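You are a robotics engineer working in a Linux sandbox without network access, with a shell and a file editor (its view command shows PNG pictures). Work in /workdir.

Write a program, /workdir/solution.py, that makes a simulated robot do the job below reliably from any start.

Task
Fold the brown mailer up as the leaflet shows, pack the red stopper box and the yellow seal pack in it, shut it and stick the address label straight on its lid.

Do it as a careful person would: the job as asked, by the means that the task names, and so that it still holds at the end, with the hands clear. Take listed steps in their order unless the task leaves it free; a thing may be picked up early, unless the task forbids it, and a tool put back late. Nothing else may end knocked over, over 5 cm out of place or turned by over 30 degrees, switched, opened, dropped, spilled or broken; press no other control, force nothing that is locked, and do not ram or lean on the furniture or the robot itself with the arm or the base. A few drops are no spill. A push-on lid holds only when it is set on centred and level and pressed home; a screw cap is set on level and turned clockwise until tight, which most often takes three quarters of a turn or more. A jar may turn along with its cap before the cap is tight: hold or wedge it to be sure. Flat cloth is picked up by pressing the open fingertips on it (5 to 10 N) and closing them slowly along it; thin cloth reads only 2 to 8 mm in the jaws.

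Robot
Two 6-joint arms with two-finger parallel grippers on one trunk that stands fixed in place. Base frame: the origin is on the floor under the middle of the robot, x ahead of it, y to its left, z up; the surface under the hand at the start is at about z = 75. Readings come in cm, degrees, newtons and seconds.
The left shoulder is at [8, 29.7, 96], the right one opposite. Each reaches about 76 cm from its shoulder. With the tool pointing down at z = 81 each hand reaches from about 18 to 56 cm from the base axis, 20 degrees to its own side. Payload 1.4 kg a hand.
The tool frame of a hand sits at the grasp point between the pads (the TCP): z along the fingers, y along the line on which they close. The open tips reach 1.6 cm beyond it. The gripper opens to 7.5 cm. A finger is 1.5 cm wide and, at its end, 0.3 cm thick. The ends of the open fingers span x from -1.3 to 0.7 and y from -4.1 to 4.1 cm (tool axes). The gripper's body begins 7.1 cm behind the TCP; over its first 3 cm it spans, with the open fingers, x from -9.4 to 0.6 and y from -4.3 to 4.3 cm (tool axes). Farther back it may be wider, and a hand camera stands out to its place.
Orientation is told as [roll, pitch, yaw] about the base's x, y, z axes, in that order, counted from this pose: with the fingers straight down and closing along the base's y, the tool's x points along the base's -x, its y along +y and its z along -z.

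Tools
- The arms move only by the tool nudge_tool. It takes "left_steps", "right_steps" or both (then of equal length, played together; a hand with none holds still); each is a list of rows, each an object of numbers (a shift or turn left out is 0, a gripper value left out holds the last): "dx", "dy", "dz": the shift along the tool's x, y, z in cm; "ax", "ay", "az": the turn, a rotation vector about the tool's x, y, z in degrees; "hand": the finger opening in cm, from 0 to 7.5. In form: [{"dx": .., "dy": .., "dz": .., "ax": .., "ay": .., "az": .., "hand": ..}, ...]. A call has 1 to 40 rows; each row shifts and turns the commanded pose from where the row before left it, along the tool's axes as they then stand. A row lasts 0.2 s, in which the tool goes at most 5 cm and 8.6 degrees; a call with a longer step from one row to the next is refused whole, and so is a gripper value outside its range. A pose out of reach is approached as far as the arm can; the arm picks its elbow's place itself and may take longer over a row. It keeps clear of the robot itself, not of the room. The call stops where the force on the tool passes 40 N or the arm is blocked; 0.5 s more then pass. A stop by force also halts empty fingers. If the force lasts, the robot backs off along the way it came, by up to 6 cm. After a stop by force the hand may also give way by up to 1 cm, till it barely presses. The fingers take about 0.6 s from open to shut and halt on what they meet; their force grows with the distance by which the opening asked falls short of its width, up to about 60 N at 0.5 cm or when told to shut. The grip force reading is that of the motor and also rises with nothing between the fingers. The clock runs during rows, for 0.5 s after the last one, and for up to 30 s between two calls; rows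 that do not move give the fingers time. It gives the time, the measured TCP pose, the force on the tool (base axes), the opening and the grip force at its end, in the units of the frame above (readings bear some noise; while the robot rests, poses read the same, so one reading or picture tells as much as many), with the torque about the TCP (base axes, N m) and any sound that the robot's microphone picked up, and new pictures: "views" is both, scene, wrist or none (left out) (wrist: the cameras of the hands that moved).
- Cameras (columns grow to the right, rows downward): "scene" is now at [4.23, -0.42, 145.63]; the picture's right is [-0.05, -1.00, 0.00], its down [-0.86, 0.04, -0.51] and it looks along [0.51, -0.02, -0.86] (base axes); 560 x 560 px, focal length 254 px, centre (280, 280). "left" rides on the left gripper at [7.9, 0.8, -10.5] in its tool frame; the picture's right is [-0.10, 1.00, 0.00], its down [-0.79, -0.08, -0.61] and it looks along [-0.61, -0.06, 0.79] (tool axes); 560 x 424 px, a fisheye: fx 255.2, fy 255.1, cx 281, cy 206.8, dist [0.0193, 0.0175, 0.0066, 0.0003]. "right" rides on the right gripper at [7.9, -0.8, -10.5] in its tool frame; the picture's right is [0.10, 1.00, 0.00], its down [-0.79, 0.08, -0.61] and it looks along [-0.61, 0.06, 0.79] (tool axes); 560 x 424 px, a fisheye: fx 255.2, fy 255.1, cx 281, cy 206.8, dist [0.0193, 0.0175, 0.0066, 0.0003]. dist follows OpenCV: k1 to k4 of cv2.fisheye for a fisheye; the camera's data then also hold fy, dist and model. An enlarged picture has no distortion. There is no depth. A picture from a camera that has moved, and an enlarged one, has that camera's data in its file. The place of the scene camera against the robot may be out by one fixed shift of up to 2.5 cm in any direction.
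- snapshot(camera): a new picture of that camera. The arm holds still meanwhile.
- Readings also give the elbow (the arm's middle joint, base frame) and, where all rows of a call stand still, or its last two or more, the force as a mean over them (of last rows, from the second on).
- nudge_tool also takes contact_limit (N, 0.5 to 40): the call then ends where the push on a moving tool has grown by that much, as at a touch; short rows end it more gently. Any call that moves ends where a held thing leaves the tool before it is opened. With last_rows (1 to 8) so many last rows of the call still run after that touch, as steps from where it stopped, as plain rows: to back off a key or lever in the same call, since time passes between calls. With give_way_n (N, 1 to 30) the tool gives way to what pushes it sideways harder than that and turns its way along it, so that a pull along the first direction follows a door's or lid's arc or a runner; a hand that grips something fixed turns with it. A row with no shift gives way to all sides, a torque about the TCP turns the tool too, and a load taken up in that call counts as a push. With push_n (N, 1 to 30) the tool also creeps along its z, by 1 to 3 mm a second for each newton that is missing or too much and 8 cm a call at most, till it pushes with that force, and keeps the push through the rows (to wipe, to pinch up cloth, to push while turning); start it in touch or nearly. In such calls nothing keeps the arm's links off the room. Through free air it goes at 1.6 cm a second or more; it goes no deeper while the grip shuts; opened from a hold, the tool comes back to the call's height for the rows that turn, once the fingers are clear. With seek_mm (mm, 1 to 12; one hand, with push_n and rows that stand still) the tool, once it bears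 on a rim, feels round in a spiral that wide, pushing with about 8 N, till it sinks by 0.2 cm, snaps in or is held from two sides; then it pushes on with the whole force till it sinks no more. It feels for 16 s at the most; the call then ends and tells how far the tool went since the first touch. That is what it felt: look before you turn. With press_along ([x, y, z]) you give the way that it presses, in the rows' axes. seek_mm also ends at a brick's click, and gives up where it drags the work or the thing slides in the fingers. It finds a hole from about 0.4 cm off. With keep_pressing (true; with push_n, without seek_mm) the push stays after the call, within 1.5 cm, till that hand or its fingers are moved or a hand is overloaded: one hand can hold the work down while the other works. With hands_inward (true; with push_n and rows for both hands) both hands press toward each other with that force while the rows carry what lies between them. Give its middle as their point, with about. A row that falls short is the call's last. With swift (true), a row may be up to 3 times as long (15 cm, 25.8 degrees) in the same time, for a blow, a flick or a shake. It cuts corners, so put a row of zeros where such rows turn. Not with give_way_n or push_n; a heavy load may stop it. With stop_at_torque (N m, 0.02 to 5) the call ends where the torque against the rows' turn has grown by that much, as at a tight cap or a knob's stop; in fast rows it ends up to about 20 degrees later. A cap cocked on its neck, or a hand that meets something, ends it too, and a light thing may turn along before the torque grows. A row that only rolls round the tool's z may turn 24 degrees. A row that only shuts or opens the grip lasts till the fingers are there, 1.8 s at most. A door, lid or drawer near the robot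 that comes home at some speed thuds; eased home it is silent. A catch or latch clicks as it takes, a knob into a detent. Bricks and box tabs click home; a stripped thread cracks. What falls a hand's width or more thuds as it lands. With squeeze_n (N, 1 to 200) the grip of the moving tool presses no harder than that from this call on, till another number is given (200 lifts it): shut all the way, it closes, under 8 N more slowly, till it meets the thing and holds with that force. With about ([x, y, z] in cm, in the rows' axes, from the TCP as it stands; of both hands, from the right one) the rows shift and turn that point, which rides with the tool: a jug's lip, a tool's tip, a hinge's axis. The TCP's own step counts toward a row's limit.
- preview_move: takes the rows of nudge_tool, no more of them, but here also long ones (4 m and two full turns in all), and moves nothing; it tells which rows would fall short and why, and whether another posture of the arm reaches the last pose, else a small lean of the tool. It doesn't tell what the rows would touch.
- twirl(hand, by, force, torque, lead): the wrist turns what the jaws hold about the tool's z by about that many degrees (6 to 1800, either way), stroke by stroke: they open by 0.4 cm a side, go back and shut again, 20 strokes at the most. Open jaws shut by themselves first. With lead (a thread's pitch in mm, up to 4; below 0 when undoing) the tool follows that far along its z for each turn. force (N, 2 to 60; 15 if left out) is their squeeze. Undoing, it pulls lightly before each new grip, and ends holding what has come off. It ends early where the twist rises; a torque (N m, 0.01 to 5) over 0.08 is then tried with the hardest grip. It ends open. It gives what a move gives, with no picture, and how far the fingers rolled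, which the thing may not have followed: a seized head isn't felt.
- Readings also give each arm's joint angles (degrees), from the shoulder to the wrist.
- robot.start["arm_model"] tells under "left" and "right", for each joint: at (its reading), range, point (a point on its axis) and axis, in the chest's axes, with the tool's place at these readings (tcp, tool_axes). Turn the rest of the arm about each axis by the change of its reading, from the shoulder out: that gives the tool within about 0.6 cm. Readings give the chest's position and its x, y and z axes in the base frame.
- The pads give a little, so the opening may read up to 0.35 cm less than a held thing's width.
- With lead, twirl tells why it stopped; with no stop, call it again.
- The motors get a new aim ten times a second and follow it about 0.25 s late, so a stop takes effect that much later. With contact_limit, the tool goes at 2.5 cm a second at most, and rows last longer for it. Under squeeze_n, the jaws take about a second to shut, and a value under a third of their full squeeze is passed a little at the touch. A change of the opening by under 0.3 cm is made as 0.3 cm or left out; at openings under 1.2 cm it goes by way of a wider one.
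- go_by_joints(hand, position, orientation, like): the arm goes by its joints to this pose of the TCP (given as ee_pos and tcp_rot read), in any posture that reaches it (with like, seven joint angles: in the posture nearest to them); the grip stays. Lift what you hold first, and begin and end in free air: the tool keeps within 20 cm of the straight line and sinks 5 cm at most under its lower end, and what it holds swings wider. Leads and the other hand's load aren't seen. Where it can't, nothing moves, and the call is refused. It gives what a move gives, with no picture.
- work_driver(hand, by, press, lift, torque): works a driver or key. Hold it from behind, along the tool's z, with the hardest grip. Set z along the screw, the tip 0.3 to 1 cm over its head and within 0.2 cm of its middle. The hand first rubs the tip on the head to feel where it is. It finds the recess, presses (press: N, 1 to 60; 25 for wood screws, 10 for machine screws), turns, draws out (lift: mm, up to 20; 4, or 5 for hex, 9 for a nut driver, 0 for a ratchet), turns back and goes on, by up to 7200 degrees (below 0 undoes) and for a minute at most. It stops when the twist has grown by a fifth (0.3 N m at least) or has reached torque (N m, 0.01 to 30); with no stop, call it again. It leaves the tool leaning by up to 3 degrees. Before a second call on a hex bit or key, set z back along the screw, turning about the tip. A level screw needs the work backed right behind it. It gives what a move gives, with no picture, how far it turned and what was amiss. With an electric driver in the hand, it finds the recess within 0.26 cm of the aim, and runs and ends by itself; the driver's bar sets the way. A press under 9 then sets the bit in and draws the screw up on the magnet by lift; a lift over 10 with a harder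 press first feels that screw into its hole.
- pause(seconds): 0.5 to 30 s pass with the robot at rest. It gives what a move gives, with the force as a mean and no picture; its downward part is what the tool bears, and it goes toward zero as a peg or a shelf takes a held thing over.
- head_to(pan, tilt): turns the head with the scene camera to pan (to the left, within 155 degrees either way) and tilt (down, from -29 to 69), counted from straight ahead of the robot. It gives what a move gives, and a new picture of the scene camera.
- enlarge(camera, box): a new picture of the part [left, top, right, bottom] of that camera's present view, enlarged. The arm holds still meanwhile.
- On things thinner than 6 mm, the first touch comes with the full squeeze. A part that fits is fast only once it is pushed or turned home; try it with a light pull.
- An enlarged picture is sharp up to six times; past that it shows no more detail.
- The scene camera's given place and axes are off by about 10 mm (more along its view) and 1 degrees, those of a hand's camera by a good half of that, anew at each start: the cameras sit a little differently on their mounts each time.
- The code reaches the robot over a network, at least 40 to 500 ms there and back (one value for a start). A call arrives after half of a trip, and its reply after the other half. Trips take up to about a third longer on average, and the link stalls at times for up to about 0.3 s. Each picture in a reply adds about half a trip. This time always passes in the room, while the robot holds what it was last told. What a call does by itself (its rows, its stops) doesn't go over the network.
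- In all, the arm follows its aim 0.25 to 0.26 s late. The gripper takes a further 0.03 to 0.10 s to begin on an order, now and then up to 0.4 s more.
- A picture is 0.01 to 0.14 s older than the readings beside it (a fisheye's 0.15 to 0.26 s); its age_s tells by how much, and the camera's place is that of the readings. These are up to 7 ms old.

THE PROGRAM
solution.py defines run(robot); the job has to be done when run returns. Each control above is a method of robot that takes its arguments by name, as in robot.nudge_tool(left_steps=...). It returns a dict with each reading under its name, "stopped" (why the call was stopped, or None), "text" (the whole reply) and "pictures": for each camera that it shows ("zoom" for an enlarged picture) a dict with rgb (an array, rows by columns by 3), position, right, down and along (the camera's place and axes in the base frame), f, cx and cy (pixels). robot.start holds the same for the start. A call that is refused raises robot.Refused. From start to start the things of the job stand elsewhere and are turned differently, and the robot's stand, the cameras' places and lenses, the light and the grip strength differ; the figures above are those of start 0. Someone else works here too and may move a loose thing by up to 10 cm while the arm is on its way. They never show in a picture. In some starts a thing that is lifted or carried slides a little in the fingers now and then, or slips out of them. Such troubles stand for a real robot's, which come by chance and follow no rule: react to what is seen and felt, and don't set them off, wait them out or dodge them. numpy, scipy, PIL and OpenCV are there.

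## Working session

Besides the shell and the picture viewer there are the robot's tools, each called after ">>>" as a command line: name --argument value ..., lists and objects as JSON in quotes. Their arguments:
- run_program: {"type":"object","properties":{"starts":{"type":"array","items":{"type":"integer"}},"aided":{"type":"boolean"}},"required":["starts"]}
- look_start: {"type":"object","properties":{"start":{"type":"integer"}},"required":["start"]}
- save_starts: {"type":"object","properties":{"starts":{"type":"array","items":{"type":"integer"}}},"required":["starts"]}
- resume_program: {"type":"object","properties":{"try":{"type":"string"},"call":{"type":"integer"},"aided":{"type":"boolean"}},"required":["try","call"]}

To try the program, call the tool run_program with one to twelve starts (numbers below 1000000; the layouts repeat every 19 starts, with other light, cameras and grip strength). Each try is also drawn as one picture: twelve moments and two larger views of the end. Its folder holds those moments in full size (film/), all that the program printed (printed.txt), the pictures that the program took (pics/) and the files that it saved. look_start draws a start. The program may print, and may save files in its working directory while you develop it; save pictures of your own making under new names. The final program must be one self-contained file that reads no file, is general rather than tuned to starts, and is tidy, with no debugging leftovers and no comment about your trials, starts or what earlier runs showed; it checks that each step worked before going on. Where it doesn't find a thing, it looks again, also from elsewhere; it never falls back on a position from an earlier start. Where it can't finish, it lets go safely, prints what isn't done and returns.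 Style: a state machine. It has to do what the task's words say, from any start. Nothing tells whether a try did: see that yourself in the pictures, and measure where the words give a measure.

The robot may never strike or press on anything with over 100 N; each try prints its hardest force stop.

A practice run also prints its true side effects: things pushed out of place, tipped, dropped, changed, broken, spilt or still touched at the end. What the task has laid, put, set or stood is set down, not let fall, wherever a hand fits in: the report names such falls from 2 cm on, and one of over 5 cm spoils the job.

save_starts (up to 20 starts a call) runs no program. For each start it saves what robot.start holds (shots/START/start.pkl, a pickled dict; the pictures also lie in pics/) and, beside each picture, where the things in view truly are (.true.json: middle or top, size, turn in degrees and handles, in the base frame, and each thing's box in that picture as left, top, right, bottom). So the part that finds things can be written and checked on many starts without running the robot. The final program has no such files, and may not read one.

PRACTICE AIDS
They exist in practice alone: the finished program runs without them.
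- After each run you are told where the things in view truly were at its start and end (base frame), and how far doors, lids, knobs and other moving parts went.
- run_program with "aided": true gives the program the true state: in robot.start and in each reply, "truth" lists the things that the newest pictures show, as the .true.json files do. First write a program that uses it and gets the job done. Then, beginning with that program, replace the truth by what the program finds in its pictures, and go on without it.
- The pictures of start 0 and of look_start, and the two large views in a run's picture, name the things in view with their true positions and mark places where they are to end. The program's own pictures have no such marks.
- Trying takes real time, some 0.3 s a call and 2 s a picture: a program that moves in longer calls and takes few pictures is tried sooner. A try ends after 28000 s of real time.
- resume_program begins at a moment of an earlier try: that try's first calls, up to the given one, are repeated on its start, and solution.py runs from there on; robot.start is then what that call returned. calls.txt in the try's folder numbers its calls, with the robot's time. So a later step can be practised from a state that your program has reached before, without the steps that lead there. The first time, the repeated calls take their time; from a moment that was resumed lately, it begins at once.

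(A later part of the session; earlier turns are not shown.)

```bash
cd /workdir/dev; cat fin/f_moves.py
```

```text
# A stroke is a speed (cm a row) and the poses that a hand passes at that speed.
CREASE = 1.6
EAR = 8.5
HINGE = vec(6.25, 0, 7.2)
LID, TUCK = 12.0, 6.56
SEATS = {"yellow seal pack": -3.3, "red stopper box": 3.1}
POSTURES = (((38, 8, 10), (0, 30, 15)), ((33, 12, 10), (-60, 0, 0)), ((40, 10, 12), (90, 25, 0)),
            ((36, 10, 10), (0, 0, 22)), ((30, 4, 12), (0, 20, 0)))


def poses_of(strokes):
    return [pose for _, way in strokes for pose in way]


def arc(radius, angle, behind=0.0):
    """A point on a panel raised by angle, or that far behind its face: how far along the table, and how high."""
    a = np.radians(angle)
    return vec(radius * np.cos(a) + behind * np.sin(a), radius * np.sin(a) - behind * np.cos(a))


def hold_down(side, spot, lean, force):
    """The shut fingertips press on the flat card."""
    above, near, on = (side.tip((*spot, z), lean) for z in (9, 1.5, CARD))
    return [(3, [above, near]), (0.6, [on, side.tip((*spot, CARD), lean, force=(0, 0, -force))])]


def peg_shove(hand, pair, start, goal):
    """One of two fingertips that stand in notches of the flat blank and take it along over the table."""
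    mine, other = pair if hand == "left" else pair[::-1]

    def peg(place, out=0.0, height=0.0, squeeze=0.0, down=0.0, toward=None):
        spot = peg_spot(mine, place, out)
        force = squeeze * unit(peg_spot(other, place, out) - spot) - down * EZ
        if toward is not None:
            force += 2.2 * unit(peg_spot(mine, toward) - spot + 1e-6)
        return pushing(hand, peg_pose(hand, spot + EZ * height), force, spot + EZ * height)

    places = between(start, goal)
    return [(2, [peg(start, 2.5, 5), peg(start, 2.5, 1.3)]),
            (0.6, [peg(start, 2.5, down=5), peg(start, squeeze=3.5, down=5)]),
            (1.2, [peg(b, squeeze=1, down=5.5, toward=2 * b - a) for a, b in zip(places, places[1:])]),
            (1.5, [peg(goal, 1, down=1), peg(goal, 1.5, 2), peg(goal, 1.5, 7)])]


def ear_hold(side, lean):
    return hold_down(side, (EAR, 5.5), (0, 15, lean), 15)


def ear_lift(side, lean, drag=5.0):
    """The outer fingertip comes along the table against a back ear's edge and drags it up."""
    def finger(w, z, out=7, force=None):
        return side.tip((EAR, w, z), (0, out, lean), 7.5, 1, force)

    rising = [finger(*arc(5.6, a) + (9.48, 0.3), 7 - 0.6 * a, (0, *arc(-drag, a, -1))) for a in range(7, 43, 7)]
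    return [(3, [finger(16.4, 9), finger(16.4, 1.3)]),
            (0.5, [finger(16.4, 0, force=(0, 0, -3)), finger(15.1, 0, force=(0, -drag, -3))]),
            (0.6, rising),
            (3, [finger(15.2, 5, -15), finger(17, 6), side.tip((EAR, 17.3, 4), (0, 35, lean))])]


def ear_fold(side, lean):
    """The shut fingertips go under a lifted back ear and lay it over flat, so that it springs back upright."""
    def tip(w, z, out=35, force=None):
        return side.tip((EAR, w, z), (0, out, lean), force=force)

    over = [tip(*arc(4.2, a, 0.3) + (9.48, 0.12), 35 - max(0, a - 110) / 2, (0, *arc(0, a, -1.5)))
            for a in range(20, 171, 15)]
    return [(3, [tip(17.3, 4), tip(16.6, 1.2)]),
            (1, [tip(16, 0.3), tip(13.7, 0.4), *over, *[tip(5.5, 0.8, 5, (0, 0, -3))] * 3]),
            (1.5, [tip(6, 3, 5), tip(9, 5, 10), tip(11, 9, 10)])]


def ear_grip(side, lean=25, wall=0):
    """The hand round an upright back ear, with the back wall at that angle."""
    u, z = arc(4.2, wall, -4.0)
    return Pose(side.at(6.15 + u, 9.48, z + 0.12), side.tool(0, 0, lean), 0)


def wall_grip(side):
    """The hand round a finished side wall."""
    return side.tip((0, 9.5, 3), (0, 0, 32))


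def from_above(pose):
    return [opened(shifted(pose, 6 * EZ), 4), opened(pose, 4)]


def nose_up(side, pose):
    """Where a hand that holds a back ear has lifted the front wall off the table."""
    return swung(pose, side.at(13, 0, 0), turn(side.M @ EY, 12))


def wall_finger(side, u, z, force=None):
    return side.tip((u, 2, z), (90, 0, 45, 20), 7.5, -1, force)


def wall_scoop(side):
    return [(3, [wall_finger(side, -15, 7)]),
            (1, [wall_finger(side, u, z) for u, z in ((-14, 1.1), (-11.5, 1.1), (-9.8, 1.6))])]


def base_hold(side):
    return hold_down(side, (2.5, 2.5), (25, 20, 8), 20)


def wall_fold(side, start, dwell):
    """The near finger lays the front wall over from start, presses for dwell rows and lets it spring back."""
    def at(radius, angle, behind, force):
        (u, z), (fu, fz) = arc(radius, angle, behind), arc(0, angle, -force)
        return wall_finger(side, -6.15 - u, z + 0.12, (-fu, 0, fz))

    over = [at(5.5, a, 0.3 + 1.2 * max(0, 1 - a / 75), CREASE * 19 / 5.5) for a in range(30, 136, 15) if a > start - 8]
    away = [wall_finger(side, u, z) for u, z in ((-1.5, 3), (-5, 5.5), (-8, 8))]
    return [(1, [at(5.5, start, 2.5, 0)] * (start > 35) + over),
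            (0.6, [at(6, 160, 0.3, 20)] * (1 + dwell)),
            (1.5, away + [side.tip((-8, 10, 13), (90, 20, 10), 7.5, -1)])]


def front_ear_fold(side, start):
    """The fingers gather a front ear from start, lay it against the front wall and bring it back square."""
    def pinch(angle, opening=0, radius=3.7, ahead=0, z=3.8):
        pose = side.tip((ahead - 6.15, 9.48 + radius, z), (-90, 0, 0), opening)
        return swung(pose, side.at(-6.15, 9.48, 0), turn(EZ, -side.sign * angle))

    gather = ((6, 2.8, -1.4), (4.5, 3, -1), (3, 3.3, -0.5), (1.5, 3.6, 0), (0, 3.7, 0), (0, 3.7, 0))
    back = [pinch(angle) for angle in (145, 125, 105, 77, 88)]
    return [(3, [pinch(start, 7.5, 2.7, -1.8, 10), pinch(start, 7.5, 2.7, -1.8)]),
            (1, [pinch(start, *step) for step in gather]),
            (1, [pinch(angle) for angle in np.linspace(start, 161, 11)] + [pinch(161)] * 3),
            (1.5, back + [pinch(88, 3), pinch(88, 3, z=9)])]


def back_wall_at(side, grip, start, angle, down=6.0, slide=0.0):
    """The hand that took a back ear with the wall at start, once it has the wall at angle and the base held down."""
    hinge = side.at(6.15 + slide, 9.48, 0.12)
    pose = swung(shifted(grip, side.along(slide, 0, 0)), hinge, turn(side.M @ -EY, angle - start))
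    lever = CREASE * 19 * min(1, angle / 14) / down
    return pushing(side.hand, pose, side.along(1.5 * (slide > 0), 0, -down), hinge - side.along(lever, 0, 0))


def leaned(side, pose, angle):
    """Where a hand that holds the mailer has lifted its other side by angle."""
    return swung(pose, side.at(0, 9.8, 0), turn(side.M @ EX, -side.sign * angle))


def side_scoop(side):
    above, down, under = (side.tip((-0.5, w, z), (0, 40, 15)) for w, z in ((27, 8), (26, 2.5), (22.4, 3)))
    return [(3, [above]), (1.5, [down, under])]


def side_roll(side):
    """The inner finger raises a side flap and turns it over the ears while the outer one keeps the wall upright."""
    rising = ((19.7, 7.4, 42, 2, 0.7, 0.7), (15.8, 10.5, 45, 5, 1.3, 0), (12, 11.3, 45, 6.7, 1.5, -0.5),
              (8.7, 11, 45, 6.7, 1.7, -1))
    way = [side.tip((-0.5, w, z), (0, out, 32), opening, -1, (0, -inward, up)) for w, z, out, opening, inward, up in rising]
    way += [side.tip((-0.5, 10, z), (0, out, 32), opening, 1, (0, -4, -2))
            for z, out, opening in ((5.2, 45, 6.7), (5, 27, 6.1), (4.4, 8, 5.4))]
    return [(1, way)]


def side_clinch(side):
    """The fingers slide down both faces of the rolled wall and shut on it, low down."""
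    down = [side.tip((u, 10, z), (0, 0, back), opening, 1, (0, -2, -3))
            for u, z, back, opening in ((-0.5, 3, 32, 4.8), (1.5, 1.7, 38, 4.6))]
    closing = [side.tip((1.5, 10, 1.9), (0, 0, 38), opening, 1) for opening in (3.5, 2.5, 1.5)]
    return [(0.8, down), (0.5, closing + [side.tip((1.5, 9.5, 1.9), (0, 0, 38))])]


def palm(side, force, opening=0, z=1.2):
    """The gripper's body presses on the top of a side wall."""
    pose = side.tip((1.5, 9.5, z), (0, 0, 38), opening)
    return pushing(side.hand, pose, -force * EZ, pose.p + pose.R @ vec(0.6, 0, -7.1))


def packing_way(grasp, place, v):
    """Poses that bring an item from the left of the open box over its wall, past the lid's wing, to above its seat."""
    return [setting(grasp, vec(*put(vec(u, across, 0), place)[:2], place[2]), height)
            for u, across, height in ((-1.5, 24, 10.7), (-2.6, 20, 10.7), (-2.6, v, 10.7), (0.4, v, 9.2))]


def slant(angle):
    """The direction that leans from the upright toward the robot by angle, in the mailer's axes."""
    return vec(-np.sin(np.radians(angle)), 0, np.cos(np.radians(angle)))


def wing_grip(side, wing, lid, opening=0, down=0.0, askew=0):
    """The hand round a wing that is folded by wing, with the lid lowered by lid."""
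    pose = swung(side.tip((6.25, 12.7, 15), (90, 27, 0), opening), side.at(6.25, 11.7, 0), turn(EZ, side.sign * askew))
    pose = swung(pose, side.at(6.25, 8.7, 0), turn(EZ, side.sign * wing))
    pose = swung(pose, side.at(*HINGE), turn(side.M @ EY, -lid))
    if not down:
        return pose
    return pushing(side.hand, pose, -down * EZ, side.at(6.25 - min(1, lid / 14) * CREASE * 8.7 / down, 8.7, 7.2))


def wing_fold(side, wing, lid):
    """A hand takes its wing, folds it in and lowers the lid with it."""
    around = wing_grip(side, wing, lid, 7, askew=20)
    gather = [wing_grip(side, wing + 20 * share, lid, opening, askew=20 - 20 * share)
              for share, opening in ((0, 5), (0.3, 3), (0.6, 1.5), (1, 0), (1, 0))]
    return [(3, [backed(around, 6), around]),
            (3, gather),
            (1.2, [wing_grip(side, angle, 0, down=1.5) for angle in np.linspace(wing + 20, 95, 7)]),
            (1.0, [wing_grip(side, 95, angle, down=2.5) for angle in np.linspace(0, 49, 6)])]


LID_TOUCH = vec(0.4, 0, 1.6)


def on_lid(side, lid, force=0.0, gap=0.0):
    """The shut fingertips on the lid's outer face, pushing it down."""
    point = side.at(*HINGE + 8.5 * slant(lid) + (0.15 + gap) * slant(lid - 90) + 2 * EY)
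    R = side.tool(0, 40, 0)
    push = force * (slant(lid + 90) - 0.35 * min(1, (90 - lid) / 30) * slant(lid))
    return pushing(side.hand, Pose(point - R @ LID_TOUCH, R, 0), side.along(*push), point)


def bracing(side, push=None, back=0.0, up=0.0):
    """The side of the shut fingers lies behind and on the lid's hinge, against what the other hand pushes."""
    point, R = side.at(6.4 + back, 2, 7.3 + up), side.tool(30, 45, 3)
    pose = Pose(point - R @ vec(0.6, -0.7 * side.sign, -1.4), R, 0)
    return pose if push is None else pushing(side.hand, pose, side.along(-push, 0, -5), point)


def brace(side):
    return [(1.5, [bracing(side, None, 1, 5), bracing(side, None, 1.5, 0.5)]), (0.6, [bracing(side), bracing(side, 2.5)])]


def on_tuck(lid, tuck, along, gap=0.0):
    """A point on the tuck flap, or that far off its outer face, in the mailer's axes."""
    return HINGE + LID * slant(lid) + along * slant(lid + tuck) - gap * slant(lid + tuck + 90)


def tuck_start(side, lid, tuck):
    """The fingers take the tuck flap from the side and give its crease a first bend."""
    def pinch(lid, tuck, opening=0, force=0.0):
        along, out = side.along(*slant(lid + tuck)), side.along(0, 1, 0)
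        R = axes(-0.26 * out - 0.97 * along, 0.97 * out - 0.26 * along)
        p = side.at(*on_tuck(lid, tuck, 5.2) + 3 * EY)
        return pushing(side.hand, Pose(p, R, opening), side.along(*-force * slant(135)), p)

    bend = [pinch(lid + (45 - lid) * x, tuck + (36 - tuck) * x, force=1.5 * min(1, 2 * x)) for x in np.linspace(0, 1, 5)]
    return [(3, [backed(pinch(lid, tuck, 4), 6), pinch(lid, tuck, 4)]),
            (3, [pinch(lid, tuck)] * 4),
            (0.6, bend),
            (1.5, [pinch(45, 18), pinch(45, 18, 2), backed(pinch(45, 18, 2), 6)])]


def tuck_fold(side, lid, tuck):
    """The slanted edge of the shut fingers folds the tuck flap by its free edge, and so leaves the lid where it is."""
    def blade(lid, tuck, gap=0.0, lid_moment=0, share=0):
        lean = max(0, lid + tuck - 118)
        point = side.at(*on_tuck(lid, tuck, TUCK) + gap * slant(45 + lean) + EY)
        R = side.tool(0, 20, lean)
        across, a = 26 * share / TUCK, np.radians(max(tuck, 1))
        inward = np.clip((across * (TUCK + LID * np.cos(a)) - lid_moment) / (LID * np.sin(a)), 0, 14)
        force = across * slant(lid + tuck + 90) - inward * slant(lid + tuck)
        return pushing(side.hand, Pose(point - R @ vec(-2.6, 0, -0.4), R, 0), side.along(*force), point)

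    steps = ((47, 22, 12, 0.35), (48, 32, 15, 0.8), (49, 42, 15, 1), (48, 55, 12, 1), (46, 70, 10, 1), (45, 85, 5, 1),
             (44, 100, 5, 1), (44, 103, 5, 1), (44, 103, 5, 1))
    return [(3, [blade(lid, tuck, 3), blade(lid, tuck, 0.5)]),
            (0.6, [blade(a, t, 0, moment, share) for a, t, moment, share in steps if t > tuck]),
            (1.5, [blade(45, 80), blade(45, 60), blade(45, 45), blade(45, 45, 2)])]


TUCKED, TUCK_PUSH = 118, 5.35


def near_finger(side, point, lean, opening, force=(0, 0, 0), finger=-1):
    return side.tip(point - 1.5 * EY, (90, 0, lean, 25), opening, finger, force)


def tuck_spot(lid, tuck=TUCKED, gap=0.0):
    return on_tuck(lid, tuck, 4.3, 0.15 + gap)


def tuck_under(side, lid, tuck, goal):
    """The near finger pushes the tuck flap under the lid, which it brings to goal."""
    way = []
    for x in np.linspace(0, 1, 6):
        bent = tuck + (TUCKED - tuck) * x
        force = TUCK_PUSH * x * slant(goal + bent + 90) - 2 * np.sqrt(np.sin(3.14 * x)) * slant(goal + bent)
        way.append(near_finger(side, tuck_spot(lid + (goal - lid) * x, bent), 18 + 14 * x, 5.6, force))
    return [(3, [near_finger(side, tuck_spot(lid, tuck, gap), 18, 5.6) for gap in (4, 1)]), (0.6, way)]


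def lid_home(side, start):
    """The far finger presses the lid down from start."""
    def far(lid, radius, lean, opening, force):
        point = HINGE + radius * slant(lid) + 0.15 * slant(lid - 90)
        return near_finger(side, point, lean, opening, force * slant(lid + 90) * (0.5, 1, 1), 1)

    return [(0.5, [far(start + 1, 8, 30, 5, 6), far(start + 2, 8, 18, 6, 6), far(start + 4, 8.3, 10, 7.5, 6)]),
            (0.6, [far(80, 8.6, 8, 7.5, 7), far(90, 9, 5, 7.5, 8)] + [far(90, 9, 5, 7.5, 15)] * 5)]


Held = namedtuple("Held", "axes tip")


def label_pinch(label, azimuth, pitch):
    """The hand round the label's free end, and how it then has the label: its axes in the tool's, and the fingertips."""
    M = turn(EZ, label[2])
    ahead = turn(EZ, azimuth) @ M[:, 0]
    level = axes(ahead, np.cross(EZ, ahead))
    R, tip = turn(level[:, 0], pitch) @ level, vec(-2.95, -azimuth / 25, 0)
    return Pose(put(tip + EZ * FEEDER[2], label) - R @ TIP, R, 0), Held(level.T @ M, tip)


def label_take(label, pinch):
    ahead, along = unit(pinch.R[:, 2] * (1, 1, 0)), turn(EZ, label[2]) @ EX
    return [(3, [opened(shifted(pinch, shift - 3 * ahead), 4.5) for shift in (7 * EZ, 0)]),
            (1, [opened(pinch, 4.5)]),
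            (0.5, [shifted(pinch, 2 * EZ - along)]),
            (1, [shifted(pinch, 8 * EZ - 2 * along)])]


def label_over(place, held, pitch, share, lift, opening=0):
    """The hand that has the label over the lid, far end down by pitch, with that share of its length drawn out."""
    length = LABEL[0] / 2 - held.tip[0]
    tip = put(vec(LABEL[0] / 2 - share * length, held.tip[1] - 1.75, 7.5 + lift * length), place)
    R = turn(EZ, place[2]) @ turn(EY, pitch) @ held.axes.T
    return Pose(tip - R @ TIP, R, opening)


def label_lay(place, held):
    """The label's far end meets the lid first, and the rest is rolled onto it."""
    def at(share, lift, opening=0):
        return label_over(place, held, 35, share, lift, opening)

    return [(1.5, [at(0.82, 0.85)]),
            (0.5, [at(0.82, 0.57), at(0.93, 0.35), at(0.986, 0.14)]),
            (0.5, [at(0.986, 0.18, 1.3)] * 3 + [at(1.39, 0.18, 1.3)]),
            (3, [at(1.53, 1.1, 1.3)])]


def dab(side, u, v, force=6):
    """The shut fingertips press on a spot of the shut lid."""
    near, on = (side.tip((u, v, z), (70, 35, 5)) for z in (8.75, 7.5))
    return [near, on, side.tip((u, v, 7.5), (70, 35, 5), force=(0, 0, -force))]


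def sides(place):
    return Side.of("left", place), Side.of("right", place)


def back_ear_needs(hand, lean, place):
    side, other = Side.of(hand, place), Side.of(OTHER[hand], place)
    return [Need(hand, poses_of(ear_lift(side, lean) + ear_fold(side, lean))[::2], poses_of(ear_hold(other, lean))),
            Need(hand, from_above(ear_grip(side)))]


def both_ears_needs(place):
    return [need for hand in SIDE for need in back_ear_needs(hand, 4, place)]


def front_wall_needs(place):
    left, right = sides(place)
    return [Need("right", poses_of(wall_fold(right, 22, 0)), poses_of(base_hold(left))),
            Need("right", poses_of(wall_scoop(right)), [ear_grip(left), nose_up(left, ear_grip(left))]),
            Need("right", from_above(ear_grip(right)))]


def front_ears_needs(place):
    left, right = sides(place)
    grip = ear_grip(left, -2)
    return [Need("left", poses_of(front_ear_fold(left, 10))[::3], [ear_grip(right)]),
            Need("right", poses_of(front_ear_fold(right, 10))[::3], from_above(grip)),
            Need("right", from_above(ear_grip(right, 5, 37)), [back_wall_at(left, grip, 0, 38)])]


def side_needs(hand, grip, tilt, place):
    side, other = Side.of(hand, place), Side.of(OTHER[hand], place)
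    return [Need(hand, poses_of(side_scoop(side)), [leaned(other, grip, tilt)]),
            Need(hand, poses_of(side_roll(side) + side_clinch(side)) + [palm(side, 14)], [grip])]


def left_side_needs(place):
    right = Side.of("right", place)
    return side_needs("left", back_wall_at(right, ear_grip(right, 5, 37), 37, 88, 4), 15, place)


def right_side_needs(place):
    return side_needs("right", wall_grip(Side.of("left", place)), 20, place)


def lid_needs(place):
    left, right = sides(place)
    closing = tuck_start(right, 45, 0) + tuck_fold(right, 45, 12) + tuck_under(right, 44, 50, 44) + lid_home(right, 67)
    return [Need("left", poses_of(wing_fold(left, 0, 0))[::2] + [on_lid(left, lid, 4) for lid in (47, 66)]),
            Need("right", poses_of(wing_fold(right, 0, 0))[::2]),
            Need("right", poses_of(closing)[::3], poses_of(brace(left))),
            Need("left", [pose for v in SEATS.values() for pose in packing_way(PACKING[0], place, v)[1:]]),
            Need("right", poses_of(label_lay(place, label_pinch(place, 35, 20)[1])), dab(left, 2, -0.5))]
```

```bash
cd /workdir/dev; sed -n 1,400p fin/g_job.py
```

```text
def both(crease, value):
    return {f"{hand} {crease}": value for hand in SIDE}


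def flap(hand, outer, top, inner):
    return {f"{hand} outer wall": outer, f"{hand} wall top": top, f"{hand} inner wall": inner}


OPEN_BOX = {"front wall": 90, "back wall": 90, **both("front ear", 90), **both("back ear", 90),
            **flap("left", 90, 90, 90), **flap("right", 90, 90, 90)}
UNSEEN = ground((20, -60), (80, 60), 2, FEEDER[2] + 0.5).reshape(-1, 3)


class Bench:
    """What the robot knows of the work before it, and the skills that the steps share."""

    def __init__(self, robot):
        self.arms = Arms(robot)
        self.eyes = Eyes(self.arms)
        self.shape = self.room = self.zone = self.load = None
        self.items, self.stations = {}, {}

    @property
    def place(self):
        return vec(*self.shape.origin[:2], heading(self.shape.M[:, 0]))

    def side(self, hand):
        return Side(hand, self.shape.origin, self.shape.M)

    def angle(self, crease):
        return self.shape.angles.get(crease, 0)

    def card(self):
        return card_points(self.shape.angles)

    def expect(self, angles=(), place=None):
        """Note what a move should have done to the mailer."""
        x, y, yaw = self.place if place is None else place
        self.shape = Shape(vec(x, y, TABLE), turn(EZ, yaw), {**self.shape.angles, **dict(angles)})

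    def look(self, ranges=()):
        """See where the mailer is, and how the creases stand that may be anywhere within ranges."""
        ranges, points, fits = dict(ranges), put(self.card(), self.place), []
        low, high = points.min(0), points.max(0)
        for reach in (3, 12):
            view = self.eyes.close((low + high) / 2, (high - low).max() + 3 * reach + 4)
            shape = fit(view, self.shape, ranges, reach)[1]
            fits.append((share_met(view, shape), shape))
            if fits[-1][0] > 0.5:
                break
        share, shape = max(fits, key=lambda result: result[0])
        note("  look", share, vec(*shape.origin[:2], heading(shape.M[:, 0])), *[f"{n} {shape.angles[n]:.0f}" for n in ranges])
        if share < 0.3:
            raise Trouble("the mailer does not look as it should")
        self.expect({name: shape.angles[name] for name in ranges}, vec(*shape.origin[:2], heading(shape.M[:, 0])))

    def confirm(self):
        """With a hand about to touch it, make sure that the mailer is still where it was."""
        before = self.place
        self.look()
        if not near(self.place, before, (1.2, 1.2, 4)):
            raise Trouble("the mailer has been moved")

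    def find(self, name):
        known = self.items.get(name)
        item = known and self.eyes.item_near(name, self.shape, known.place)
        item = item or self.eyes.search(self.eyes.find_item, name, self.shape)
        if not item:
            raise Trouble(f"did not find the {name}")
        self.items[name] = item
        return item

    def obstacles(self, but=None):
        if self.room is None:
            return UNSEEN
        things = [item_points(item) for name, item in self.items.items() if name != but]
        return np.vstack([put(self.card(), self.place), self.room.fixed] + things)

    def travel(self, hand, pose, *more, want=3.0, but=None):
        self.arms.go(hand, *self.arms.way_to(hand, pose, self.obstacles(but), want), *more)

    def work(self, hand, strokes):
        for speed, way in strokes:
            self.arms.go(hand, *way, speed=speed)

    def reach(self, hand, strokes, confirm=False):
        """Go through free air to where the strokes begin, and make them."""
        (speed, way), *rest = strokes
        if confirm or speed < 3:
            self.travel(hand, way[0])
            if confirm:
                self.confirm()
            self.work(hand, [(speed, way[1:])] * (len(way) > 1) + rest)
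        else:
            self.travel(hand, *way)
            self.work(hand, rest)

    def together(self, strokes):
        """Both hands go to where their strokes begin, and make them in step."""
        for hand in SIDE:
            self.travel(hand, strokes[hand][0][1][0])
        self.confirm()
        for (speed, left), (_, right) in zip(strokes["left"], strokes["right"]):
            self.arms.move({"left": left, "right": right}, speed)

    def park(self, *hands):
        for hand in hands or SIDE:
            if np.linalg.norm(self.arms.aim(hand).p - parking(hand).p) > 0.1:
                self.travel(hand, parking(hand))
            self.arms.anchor(hand)

    def check_hold(self, hand):
        if not 0.08 < self.arms.opening(hand) < 1.5:
            raise Trouble(f"the {hand} hand has no hold on the card")

    def take(self, hand, grip, squeeze=200, confirm=True):
        """Grip an upright part of the mailer from above. Gives the hand's pose."""
        self.reach(hand, [(3, from_above(grip))], confirm)
        self.arms.grip(hand, 0, squeeze)
        self.check_hold(hand)
        return opened(self.arms.pose(hand), 0)

    def release(self, hand, up=8.0, back=0.0):
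        """Ease off, open the fingers and draw them away."""
        pose = self.arms.pose(hand)
        self.arms.go(hand, pose, speed=1)
        self.arms.grip(hand, 3)
        self.arms.go(hand, shifted(backed(pose, back), up * EZ), speed=2)

    def lift_off(self, hand, up=9.0):
        pose = self.arms.pose(hand)
        self.arms.go(hand, pose, shifted(pose, up * EZ), speed=2)

    def carry(self, hand, goal):
        aim = self.arms.aim(hand)
        self.arms.go(hand, *[carried(aim, self.place, place) for place in between(self.place, goal)[1:]], speed=1.5)
        self.expect(place=goal)
        self.check_hold(hand)

    def haul(self, hand, grip, goal, squeeze=200):
        """Take hold of the mailer and slide it to goal. The hand keeps its hold."""
        places = [] if near(self.place, goal, (1, 1, 3)) else self.room.path(self.card(), self.place, goal, hand, grip)
        self.take(hand, grip, squeeze)
        for place in places:
            self.carry(hand, place)
        self.look()
        for _ in range(2):
            if near(self.place, goal, (1, 1, 3)):
                break
            self.carry(hand, goal)
            self.look()

    def pick(self, name, hand, grasp):
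        item = self.items[name]
        pose = taking(grasp, item.place)
        self.travel(hand, shifted(pose, 4.5 * EZ))
        slack = self.arms.settle(hand, pose.p + 4.5 * EZ)
        self.arms.go(hand, shifted(pose, slack), speed=1)
        if self.arms.pose(hand).p[2] > pose.p[2] + 1.3:
            raise Trouble(f"a finger came down on something beside the {name}")
        self.arms.settle(hand, pose.p, 1)
        self.arms.grip(hand, 0, 25)
        if abs(self.arms.opening(hand) + 0.15 - item.size[1]) > 0.6:
            raise Trouble(f"did not get the {name} squarely")
        self.load = name, hand, grasp
        self.arms.go(hand, opened(shifted(pose, 5.5 * EZ), 0), speed=1)

    def check_load(self):
        name, hand, _ = self.load
        if self.arms.opening(hand) < self.items[name].size[1] - 1:
            self.load = None
            raise Trouble(f"the {name} slipped out of the fingers")

    def set_down(self, place, heights, floor=0.0):
        """Lower the carried item onto place, by way of these heights, and open the fingers."""
        name, hand, grasp = self.load
        self.check_load()
        slack = self.arms.settle(hand, setting(grasp, place, heights[0]).p)
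        for height in heights[1:]:
            pose = setting(grasp, place, height)
            self.arms.go(hand, shifted(pose, slack), speed=1)
            if self.arms.pose(hand).p[2] > pose.p[2] + 1.3:
                self.arms.go(hand, setting(grasp, place, heights[0]), speed=1)
                raise Trouble(f"the {name} met something on its way down")
        self.check_load()
        self.arms.settle(hand, setting(grasp, place, floor + 0.05).p, 2)
        self.arms.grip(hand, min(7.5, self.items[name].size[1] + (0.7 if floor else 2)))
        self.items[name], self.load = self.items[name]._replace(place=place), None

    def set_on_table(self, place):
        name, hand, grasp = self.load
        self.travel(hand, setting(grasp, place, 5.5), want=5.5, but=name)
        self.set_down(place, (5.5, 0.7))
        self.arms.go(hand, shifted(self.arms.aim(hand), 5.5 * EZ), speed=1.5)

    def packing_points(self, name):
        """What will stand in the way when that item is taken to be packed."""
        others = [item_points(item) for other, item in self.items.items() if other != name]
        return np.vstack([put(card_points(OPEN_BOX), self.stations["lid"])] + others)

    def put_aside(self, name, busy):
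        item = self.items[name]
        choice = find_grasp(self.room, item, self.obstacles(name), GRASPS, SIDE)
        if not choice:
            raise Trouble(f"found no way to take the {name}")
        others = [item_points(thing) for other, thing in self.items.items() if other != name]
        place = spare_place(self.room, item, *choice, np.vstack([busy] + others), self.packing_points(name))
        note("aside", name, *choice, item.place, place)
        self.pick(name, *choice)
        self.set_on_table(place)
        self.park()

    def clear(self, places):
        """Put aside the items that lie where the mailer will pass, or where they could not be taken for packing."""
        passing = sweep(self.card()[::3], [self.place, *places])
        busy = np.vstack([self.zone, passing])
        tree = cKDTree(busy[:, :2])
        for name in SIZES:
            item = self.find(name)
            if tree.query(item_points(item)[:, :2])[0].min() < 1.5:
                self.put_aside(name, busy)
            elif not find_grasp(self.room, item, self.packing_points(name), PACKING):
                self.put_aside(name, busy)

    def let_go(self):
        """After trouble: put back what is carried, free the fingers and take the hands away."""
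        def free(hand):
            pose, opening = self.arms.pose(hand), self.arms.opening(hand)
            if np.linalg.norm(pose.p - parking(hand).p) > 3:
                self.arms.go(hand, pose, speed=1)
                self.arms.grip(hand, min(7.5, opening + 2 * (opening > 0.05)))
                self.arms.go(hand, backed(pose, 3), shifted(backed(pose, 5), 4 * EZ), speed=1)

        steps = [lambda: self.load and self.set_on_table(self.items[self.load[0]].place)]
        steps += [functools.partial(step, hand) for step in (free, self.park) for hand in ("right", "left")]
        for step in steps:
            try:
                step()
            except Trouble as trouble:
                print("While letting go:", trouble)
        self.load = None


class Job(Bench):
    """The state machine.

    A state starts with the hands parked. It looks whether its step is done and, if so, gives the next state.
    If not, it does the step and gives itself, so that the result is checked.
    """

    def __init__(self, robot):
        super().__init__(robot)
        self.visits, self.latched = Counter(), set()

    def run(self):
        state = self.survey
        while state:
            self.visits[state] += 1
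            note("==", state.__name__, self.visits[state], "t", self.arms.now["time"])
            if self.visits[state] > self.TRIES.get(state.__name__, 6):
                steps = list(self.LEFT_TO_DO)
                print("Not done:", "; ".join(self.LEFT_TO_DO[step] for step in steps[steps.index(state.__name__):]))
                return
            try:
                self.park()
                state = state()
            except Trouble as trouble:
                print(f"Trouble in {state.__name__}: {trouble}")
                note("TROUBLE", trouble)
                self.let_go()

    TRIES = {"survey": 3, "fold_back_ears": 14, "fold_front_ears": 7, "pack": 10}
    LEFT_TO_DO = {
        "survey": "finding the things", "fold_back_ears": "the back ears", "raise_front_wall": "the front wall",
        "fold_front_ears": "the front ears", "roll_left_side": "the back and left walls",
        "roll_right_side": "the right wall", "pack": "packing", "shut_lid": "shutting the lid", "stick_label": "the label"}

    def survey(self):
        """Find everything, get cameras and hands to agree, and choose where each step is done."""
        self.room = None
        for self.eyes.gaze in GAZES:
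            self.eyes.wide()
            self.shape = self.eyes.find_blank()
            if self.shape:
                break
        else:
            raise Trouble("did not find the flat mailer")
        sightings = {hand: self.sight(hand) for hand in SIDE}
        self.confirm()
        self.expect(place=self.place + self.eyes.calibrate(sightings))
        label = self.eyes.search(self.eyes.find_label)
        if label is None:
            raise Trouble("did not find the label")
        self.room = self.eyes.map_room(self.shape, [self.find(name) for name in SIZES], label)
        self.plan()
        return self.fold_back_ears

    def sight(self, hand):
        seen = []
        for spot, lean in POSTURES:
            if len(seen) < 3:
                self.travel(hand, Side.of(hand, np.zeros(3)).tip(spot, lean))
                seen += filter(None, [self.eyes.sight(hand, self.shape)])
        self.park(hand)
        if len(seen) < 2:
            raise Trouble(f"the {hand} hand's camera did not see the mailer")
        return seen

    def plan(self):
        half_done = card_points({**OPEN_BOX, **flap("right", 0, 0, 0)})[::3]
        wishes = {"front wall": ((43, 2, 0), FLAT, front_wall_needs),
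                  "front ears": ((37, 0, 0), FLAT, front_ears_needs),
                  "lid": ((43, 7, 0), card_points(OPEN_BOX)[::3], lid_needs)}
        self.stations = {name: self.room.station(*wish) for name, wish in wishes.items()}
        self.stations["left side"] = self.room.station(self.stations["front ears"] + (3, 0, 0), FLAT, left_side_needs)
        self.stations["right side"] = self.room.station(self.stations["lid"], half_done, right_side_needs)
        note("stations", *self.stations.values())
        scoop = poses_of(side_scoop(Side.of("left", self.stations["left side"])))
        places = [self.stations[name] for name in ("front wall", "front ears", "left side")]
        self.zone = np.vstack([sweep(FLAT, places), put(half_done, self.stations["right side"]),
                               [pose.p + vec(x, 1, 0) for pose in scoop for x in (-1, 2, 5)]])

    def fold_back_ears(self):
        self.look(both("back ear", (0, 110)))
        flat = [hand for hand in SIDE if self.angle(hand + " back ear") < 74]
        if not flat:
            return self.raise_front_wall
        for hand, lean in itertools.product(flat, (4, 14)):
            if self.room.allows(back_ear_needs(hand, lean, self.place)):
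                self.clear([self.place])
                self.fold_back_ear(hand, lean)
                return self.fold_back_ears
        goal = self.room.station((35, 2, 0), FLAT, both_ears_needs)
        hand = OTHER[flat[0]]
        if len(flat) == 1 and self.room.admits(hand, ear_grip(self.side(hand))):
            self.clear([goal])
            self.haul(hand, ear_grip(self.side(hand)), goal)
            self.release(hand)
        else:
            pair, goal = shoves(self.room, self.place, goal)[0]
            note("shove", pair, goal)
            self.clear([goal])
            self.together({hand: peg_shove(hand, pair, self.place, goal) for hand in SIDE})
            self.expect(place=goal)
        return self.fold_back_ears

    def fold_back_ear(self, hand, lean):
        ear, holder = hand + " back ear", OTHER[hand]
        self.reach(holder, ear_hold(self.side(holder), lean), confirm=True)
        self.look()
        for drag in (5, 6.5, 8):
            if self.angle(ear) < 8:
                self.reach(hand, ear_lift(self.side(hand), lean, drag))
                self.expect({ear: 10})
                self.look({ear: (0, 35)})
        if self.angle(ear) < 8:
            raise Trouble(f"the {ear} did not come up")
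        self.reach(hand, ear_fold(self.side(hand), lean))
        self.expect({ear: 88})
        self.lift_off(holder)

    def raise_front_wall(self):
        self.look({"front wall": (0, 110)})
        wall = self.angle("front wall")
        if wall > 84.5:
            return self.fold_front_ears
        station, start = self.stations["front wall"], wall
        if wall < 15 or not self.room.allows(front_wall_needs(self.place)):
            self.clear([station])
            self.haul("left", ear_grip(self.side("left")), station)
            if wall < 15:
                self.scoop_front_wall()
            self.release("left")
        self.reach("left", base_hold(self.side("left")))
        self.look({"front wall": (0, 45)} if wall < 15 else ())
        if self.angle("front wall") < 8:
            raise Trouble("the finger did not get under the front wall")
        strokes = wall_fold(self.side("right"), 22 if wall < 15 else max(start, 36), 25 if wall > 70 else 7)
        (self.work if wall < 15 else self.reach)("right", strokes)
        self.expect({"front wall": 88, **both("front ear", -20)})
        self.lift_off("left", 11)
        self.park()
        self.look(both("front ear", (-50, 10)))
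        return self.raise_front_wall

    def scoop_front_wall(self):
        """The left hand tips the blank up by its ear, so that a finger of the right one gets under the front wall."""
        above, under = wall_scoop(self.side("right"))
        level = self.arms.aim("left")
        self.reach("right", [above])
        self.arms.go("left", nose_up(self.side("left"), level), speed=0.6)
        self.work("right", [under])
        self.arms.go("left", level, speed=0.6)
        self.expect({"front wall": 22}, self.place + (0.7, 0, 0))

    def fold_front_ears(self):
        self.look(both("front ear", (-50, 110)))
        open_ears = [hand for hand in SIDE if self.angle(hand + " front ear") < 70]
        if not open_ears:
            return self.roll_left_side
```

```bash
cd /workdir/dev; sed -n 400,750p fin/g_job.py; cat fin/z_dev.py fin/z_run.py
```

```text
            return self.roll_left_side
        hand = open_ears[0]
        ear, holder, station = hand + " front ear", OTHER[hand], self.stations["front ears"]
        self.clear([station])
        self.haul(holder, ear_grip(self.side(holder), 25 if hand == "left" else 8), station)
        strokes = front_ear_fold(self.side(hand), max(10, self.angle(ear)))
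        self.reach(hand, strokes[:2])
        self.check_hold(hand)
        self.work(hand, strokes[2:])
        self.expect({ear: 86})
        self.release(holder)
        return self.fold_front_ears

    def side_is_done(self, hand, more=()):
        self.look({**dict(more), **flap(hand, (0, 92), (0, 95), (-10, 110))})
        if hand in self.latched and self.angle(hand + " outer wall") > 80:
            self.expect({**flap(hand, 90, 90, 90), hand + " front ear": 90, hand + " back ear": 90})
            return True
        self.latched.discard(hand)
        return False

    def roll_left_side(self):
        if self.side_is_done("left", {"back wall": (0, 95)}):
            return self.roll_right_side
        self.clear([self.stations["left side"]])
        self.raise_back_wall()
        self.roll_side("left", 15)
        self.release("right")
        return self.roll_left_side

    def raise_back_wall(self):
        """The left hand starts the back wall by its ear; the right one takes over and holds it upright."""
        first = self.angle("back wall") < 22
        if first:
            station = self.stations["front ears"]
            if not near(self.place, station, (1.5, 2.5, 7)):
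                self.haul("left", ear_grip(self.side("left")), station)
                self.release("left")
            side = self.side("left")
            grip = self.take("left", ear_grip(side, -2))
            self.arms.go("left", *[back_wall_at(side, grip, 0, angle) for angle in (0, 15, 38)], speed=0.8)
            self.expect({"back wall": 37})
            self.look({"back wall": (15, 50)})
        side, start = self.side("right"), self.angle("back wall")
        grip = self.take("right", ear_grip(side, start - 36, start), confirm=not first)
        self.arms.go("right", back_wall_at(side, grip, start, start), speed=0.8)
        if first:
            self.release("left", 0, 7)
            self.arms.go("left", Pose(self.arms.aim("left").p + side.along(-3, -10, 3), self.side("left").tool(0, 10, 20)))
        slide, aim = np.clip(self.stations["left side"][0] - self.place[0], 0, 4), 88
        steps = zip(np.linspace(start, aim, 5), np.linspace(0, slide, 5))
        self.arms.go("right", *[back_wall_at(side, grip, start, angle, 4, shift) for angle, shift in steps], speed=0.8)
        self.expect({"back wall": 86}, self.place + (0.8 * slide, 0, 0))
        for _ in range(4):
            self.check_hold("right")
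            self.look({"back wall": (65, 98)})
            if abs(self.angle("back wall") - 88) < 1.5:
                return
            aim += 88 - self.angle("back wall")
            self.arms.go("right", back_wall_at(side, grip, start, aim, 5, slide), speed=0.8)
        raise Trouble("the back wall did not come upright")

    def roll_right_side(self):
        if self.side_is_done("right"):
            self.expect(OPEN_BOX)
            return self.pack
        self.haul("left", wall_grip(self.side("left")), self.stations["right side"], 25)
        self.roll_side("right", 20)
        self.release("left", 7)
        return self.roll_right_side

    def roll_side(self, hand, tilt):
        """With the other hand holding the mailer: roll a side flap over the ears and seat its tabs."""
        holder, outer, clicks = OTHER[hand], hand + " outer wall", self.arms.clicks
        if self.angle(outer) > 80:
            last = side_roll(self.side(hand))[0][1][-1]
            self.reach(hand, [(1.5, [shifted(last, 7 * EZ), last])])
        else:
            above, under = side_scoop(self.side(hand))
            level, flat = self.arms.aim(holder), self.angle(outer) < 25
            self.reach(hand, [above])
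            if flat:
                self.arms.go(holder, leaned(self.side(holder), level, tilt), speed=0.6)
            self.work(hand, [under])
            if flat:
                self.arms.go(holder, level, speed=0.6)
                self.expect({outer: 17})
                self.look({outer: (0, 35)})
            self.work(hand, side_roll(self.side(hand)))
            self.expect({**flap(hand, 90, 92, 55), hand + " front ear": 90, hand + " back ear": 90})
            self.look({hand + " wall top": (0, 100), hand + " inner wall": (0, 100)})
            if self.angle(hand + " wall top") + self.angle(hand + " inner wall") < 70:
                raise Trouble(f"the {hand} flap did not roll over")
        self.work(hand, side_clinch(self.side(hand)))
        self.expect(flap(hand, 90, 80, 100))
        self.seat_tabs(hand, clicks)
        self.arms.grip(hand, 2.2)
        side = self.side(hand)
        self.arms.go(hand, palm(side, 0, 2.2, 2.5), opened(wall_grip(side), 2.2), speed=1)
        self.arms.go(hand, opened(shifted(wall_grip(side), 7 * EZ), 3), speed=2)
        if self.arms.clicks > clicks:
            self.latched.add(hand)
            self.expect(flap(hand, 90, 90, 90))

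    def seat_tabs(self, hand, clicks):
        """Press the wall's top with the jaws lightly shut, till its tabs click into their slots."""
        for force in (13, 16, 20):
            self.look()
            side = self.side(hand)
            self.arms.grip(hand, 0, 5)
            self.arms.go(hand, palm(side, 4), palm(side, force), speed=0.4)
            if self.arms.clicks == clicks:
                rocked = [swung(palm(side, force), side.at(0, 9.5, 7.5), turn(side.M @ EX, a)) for a in (4, -4, 0)]
                self.arms.go(hand, *rocked, speed=0.3)
            if self.arms.clicks > clicks:
                return
            self.arms.go(hand, opened(self.arms.pose(hand), 0), speed=1)
            self.arms.grip(hand, 0)

    def pack(self):
        self.look()
        if not near(self.place, self.stations["lid"], (2, 2.5, 6)):
            self.haul("left", wall_grip(self.side("left")), self.stations["lid"], 25)
            self.release("left", 7)
            return self.pack
        for name, v in SEATS.items():
            item = self.find(name)
            u_low, v_low, _ = self.side("left").local(put(corners(item.size), item.place)).min(0)
            u_high, v_high, _ = self.side("left").local(put(corners(item.size), item.place)).max(0)
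            inside = abs(u_low + u_high) < 10 and abs(v_low + v_high) < 16
            note("seat", name, vec(u_low, u_high, v_low, v_high))
            if inside and u_low > -5.4 and -8.2 < v_low and v_high < (8.2 if v > 0 else 0.4):
                continue
            choice = find_grasp(self.room, item, self.obstacles(name), PACKING)
            if choice:
                self.put_in(name, choice[1], v)
            elif not inside:
                self.put_aside(name, self.zone)
            else:
                continue
            return self.pack
        return self.shut_lid

    def put_in(self, name, grasp, v):
        self.pick(name, "left", grasp)
        way = packing_way(grasp, self.place, v)
        self.travel("left", way[0], want=5.5, but=name)
        self.check_load()
        self.look()
        self.arms.go("left", *packing_way(grasp, self.place, v), speed=2)
        self.set_down(vec(*put(vec(0.4, v, 0), self.place)[:2], self.place[2]), (9.2, 5, 1.1), CARD)
        out = shifted(self.arms.aim("left"), self.side("left").along(-1, -0.4 * np.sign(v), 10))
        self.arms.go("left", out, speed=1.2)
        self.arms.go("left", shifted(out, self.side("left").along(-3.5, 16 - v, 2)))

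    def shut_lid(self):
        self.look({"lid": (-10, 95), "tuck flap": (-15, 100), **both("lid wing", (-5, 95))})
        lid = self.angle("lid")
        if lid > 84:
            self.expect({"lid": 90, "tuck flap": 90, **both("lid wing", 90)})
            return self.stick_label
        if lid > 58:
            raise Trouble("the tuck flap is outside the front wall")
        if lid < 18 or min(self.angle(hand + " lid wing") for hand in SIDE) < 70:
            self.fold_wings()
        elif lid < 40:
            self.lower_lid()
        if self.angle("lid") < 36:
            raise Trouble("the lid did not stay down")
        holder = self.side("left")
        self.reach("left", brace(holder))
        self.crease_tuck(holder)
        self.tuck_in(holder)
        return self.shut_lid

    def fold_wings(self):
        lid = self.angle("lid")
        self.together({hand: wing_fold(self.side(hand), min(self.angle(hand + " lid wing"), 65), lid) for hand in SIDE})
        for hand in SIDE:
            self.check_hold(hand)
        self.expect({"lid": 47, "tuck flap": -5, **both("lid wing", 90)})
        self.arms.go("right", wing_grip(self.side("right"), 95, 49, down=5))
        self.leave_wing("left")
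        self.lower_lid(held=True)

    def leave_wing(self, hand):
        pose = self.arms.pose(hand)
        self.arms.go(hand, pose)
        self.arms.grip(hand, 1.5)
        self.arms.go(hand, backed(pose, 5.5), speed=1)
        self.arms.go(hand, shifted(backed(pose, 5.5), self.side(hand).along(3, 5, 3)))

    def lower_lid(self, held=False):
        """A fingertip bends the lid down so far that it springs back to half shut."""
        self.look({"lid": (15, 60)})
        side, lid = self.side("left"), self.angle("lid")
        self.reach("left", [(3, [on_lid(side, lid, gap=4), on_lid(side, lid, gap=1)]), (0.6, [on_lid(side, lid, 2.5)])])
        if held:
            self.leave_wing("right")
        goal, force = 66, 4
        for _ in range(2):
            steps = zip(np.linspace(lid, goal, 4), np.linspace(2.5, force, 4))
            self.arms.go("left", *[on_lid(side, *step) for step in steps], speed=0.8)
            for _ in range(3):
                u, _, z = side.local(self.arms.point("left", LID_TOUCH)) - HINGE
                short = goal - 1 - np.degrees(np.arctan2(-u, z))
                note("lid short", short, force)
                if not 2.5 < short < 30:
                    break
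                force += short / 3
                self.arms.go("left", on_lid(side, goal, force), speed=0.5)
            self.arms.go("left", *[on_lid(side, goal, force)] * 3, on_lid(side, goal), on_lid(side, 42, gap=2), speed=1)
            self.expect({"lid": 44, "tuck flap": 0})
            self.look({"lid": (15, 60)})
            side, lid = self.side("left"), self.angle("lid")
            if lid > 41:
                break
            goal += min(10, 47 - lid)

    def braced(self, holder, stroke, pushes):
        """The right hand makes a stroke while the left one pushes back on the lid's hinge."""
        self.arms.move({"right": stroke[1], "left": [bracing(holder, push) for push in pushes]}, stroke[0])

    def crease_tuck(self, holder):
        self.look({"lid": (30, 58)})
        if self.angle("tuck flap") < 8:
            strokes = tuck_start(self.side("right"), self.angle("lid"), self.angle("tuck flap"))
            self.reach("right", strokes[:2])
            self.check_hold("right")
            self.work("right", strokes[2:])
            self.expect({"lid": 45, "tuck flap": 12})
            self.look({"lid": (30, 58), "tuck flap": (0, 30)})
        for _ in range(3):
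            if self.angle("tuck flap") > 42:
                return
            approach, fold, away = tuck_fold(self.side("right"), self.angle("lid"), self.angle("tuck flap"))
            self.reach("right", [approach])
            self.braced(holder, fold, (3, 3.7, 4))
            self.braced(holder, away, (2.5,))
            self.expect({"lid": 44, "tuck flap": 50})
            self.look({"lid": (25, 62), "tuck flap": (0, 75)})
        if self.angle("tuck flap") <= 42:
            raise Trouble("the tuck flap did not take a crease")

    def tuck_in(self, holder):
        """Push the tuck flap under, take that corner between the fingers and lead it down behind the front wall."""
        side, start, extra = self.side("right"), np.clip(self.angle("lid"), 40, 48), np.zeros(3)

        def lag(lid):
            """How far the near finger is off its spot on the flap; the force is put right by that."""
            tip = side.local(self.arms.point("right", side.finger(-1, self.arms.opening("right"))))
            off = (tuck_spot(lid) - tip) * (1, 0, 1)
            extra[:] += np.clip(off, -1.5, 1.5) * (1.07, 0, 2.67) * (np.abs(off) > 0.25)
            note("lag", lid, off, extra)
            return off

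        def corner(lid, opening, down=0.0):
            force = TUCK_PUSH * slant(lid + TUCKED + 90) + down * slant(lid + 90) + extra
            return near_finger(side, tuck_spot(lid), 32 + (lid - start) / 2, opening, force)

        approach, under = tuck_under(side, self.angle("lid"), self.angle("tuck flap"), start)
        self.reach("right", [approach])
        self.braced(holder, under, np.linspace(2.5, 4, 6))
        for _ in range(4):
            if lag(start) @ slant(start + TUCKED + 90) < 0.5:
                break
            self.arms.go("right", corner(start, 5.6), speed=0.5)
        else:
            raise Trouble("the tuck flap did not go under the lid")
        span = 3.8 / np.sin(np.radians(122 - start)) + 0.2
        self.arms.go("right", *[corner(start, opening) for opening in (5.2, span + 0.4, span)], speed=0.5)
        lag(start)
        for step in range(1, 9):
            lid = min(start + 7 * step, 67)
            self.arms.go("right", corner(lid, span, min(3, 1.5 * step)), speed=0.5)
            if lag(lid)[2] > -0.5 and lid == 67:
                break
        over, home = lid_home(side, 67)
        self.braced(holder, over, (1, 0))
        self.work("right", [home])
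        self.expect({"lid": 90, "tuck flap": 90})
        self.arms.go("left", bracing(holder, None, 1), bracing(holder, None, 2, 8), speed=1.5)
        self.lift_off("right", 8)

    def stick_label(self):
        self.look({"lid": (60, 95)})
        if self.angle("lid") < 84:
            return self.shut_lid
        (u, v, askew), overlap = self.eyes.label_at(put(vec(0, -1.75, 7.5), self.place), self.shape.M)
        note("on lid", u, v, askew, overlap)
        if overlap > 0.7 and self.visits[self.stick_label] > 1:
            print(f"Done. The label lies {abs(askew):.0f} degrees off straight.")
            return None
        held = self.take_label()
        lay = label_lay(self.place, held)
        self.work("right", lay[:2])
        left = self.side("left")
        first = dab(left, 2, -0.5)
        self.reach("left", [(3, [shifted(first[0], 4.5 * EZ), first[0]]), (0.6, first[1:])])
        self.work("right", lay[2:])
        self.park("right")
        spots = ((0, -1.75), (-3.2, 0.2), (-3.2, -3.7), (0, -3.7), (3.2, -3.7), (3.2, 0.2))
        self.arms.go("left", first[1], first[0], speed=1)
        for spot in spots:
            above, on, pressing = dab(left, *spot)
            self.arms.go("left", above, speed=2)
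            self.arms.go("left", on, pressing, pressing, on, above, speed=0.7)
        self.lift_off("left", 6)
        return self.stick_label

    def take_label(self):
        """Peel the label off its feeder and bring it over the lid. Gives how it sits in the fingers."""
        label = self.eyes.search(self.eyes.find_label)
        if label is None:
            raise Trouble("did not find the label")
        for joints, azimuth, pitch in itertools.product((8, 2), (35, 28, 42, 20, 50), (20, 28, 35, 12)):
            pinch, held = label_pinch(label, azimuth, pitch)
            strokes, shown = label_take(label, pinch), label_over(self.place, held, 12, 1.35, 0.7)
            poses = poses_of(strokes + label_lay(self.place, held)) + [shown]
            if all(self.arms.reaches("right", pose, joints, 0) for pose in poses):
                break
        else:
            raise Trouble("cannot reach the label")
        note("label grasp", azimuth, pitch, joints)
        self.reach("right", strokes[:2])
        self.arms.settle("right", pinch.p, 2)
        self.arms.grip("right", 0, 15)
        self.work("right", strokes[2:])
        self.look()
        shown = label_over(self.place, held, 12, 1.35, 0.7)
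        self.travel("right", shifted(shown, 5 * EZ), shown, want=8)
        M = self.arms.pose("right").R @ held.axes
        (u, v, askew), overlap = self.eyes.label_at(self.arms.point("right", TIP) - M @ held.tip, M)
        note("in hand", u, v, askew, overlap)
        if overlap < 0.5:
            raise Trouble("the label is not in the fingers")
        if overlap < 0.75:
            return held
        return Held(held.axes @ turn(EZ, askew), (held.tip - vec(u, v, 0)) @ turn(EZ, askew))


def run(robot):
    job = Job(robot)
    job.run()
import pickle as _pickle, time as _time
_LOG = []
def note(*a):
    def f(x):
        if isinstance(x, (float, np.floating)): return '%.2f' % x
        if isinstance(x, np.ndarray): return str(np.round(x, 1).tolist()).replace(' ', '')
        return str(x)
    print(len(_LOG), *map(f, a), file=open('log.txt', 'a'))
class Logged:
    def __init__(s, robot):
        s.robot = robot; s.start = robot.start; s.Refused = robot.Refused; s.last = dict(robot.start); s.said = {}
    def __getattr__(s, name):
        def call(**k):
            r = getattr(s.robot, name)(**k); s.last.update(r)
            keep = {a: b for a, b in s.last.items() if a not in ('text', 'arm_model', 'heard', 'pictures', 'truth') and 'reach' not in a}
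            keep.update({a: b for a, b in r.items() if a != 'text'})
            _LOG.append((name, k, keep))
            for a, b in r.items():
                if (a in ('heard', 'stopped') and b) or 'out of reach' in a: note('  !!', a, str(b)[:170])
            for h in SIDE:
                if h + '_steps' in k:
                    p, R = vec(*r[h + '_ee_pos']), from_rpy(r[h + '_tcp_rot'])
                    note('   .', h[0], 't%.0f' % r['time'], 'tip', p + R @ TIP, 'F', vec(*r[h + '_ft_force']), 'o', r[h + '_opening'])
            if name == 'enlarge':
                out = []
                for t in [t for t in r.get('truth', []) if 'centre' in t]:
                    n = t['name'].replace('brown mailer', '').strip().replace('left ', 'L').replace('right ', 'R').replace('front ', 'f').replace('back ', 'b').replace(' wall', '').replace('lid wing', 'wing').replace(' flap', '')
                    v = round(t['now']) if 'now' in t else '%s %s %s' % (str(t['centre']).replace(' ', ''), t['yaw'] + (90 if n in ('', 'address label') else 0), t['tilt'])
                    if s.said.get(n, 0) != v: out.append('%s %s' % (n[:6] or 'M', v))
                    s.said[n] = v
                if out: note('  T', '; '.join(out))
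            return r
        return call
def save_log(): _pickle.dump(_LOG, open('log.pkl', 'wb'))
_run = run
def run(robot):
    try: _run(Logged(robot))
    finally: save_log()
```

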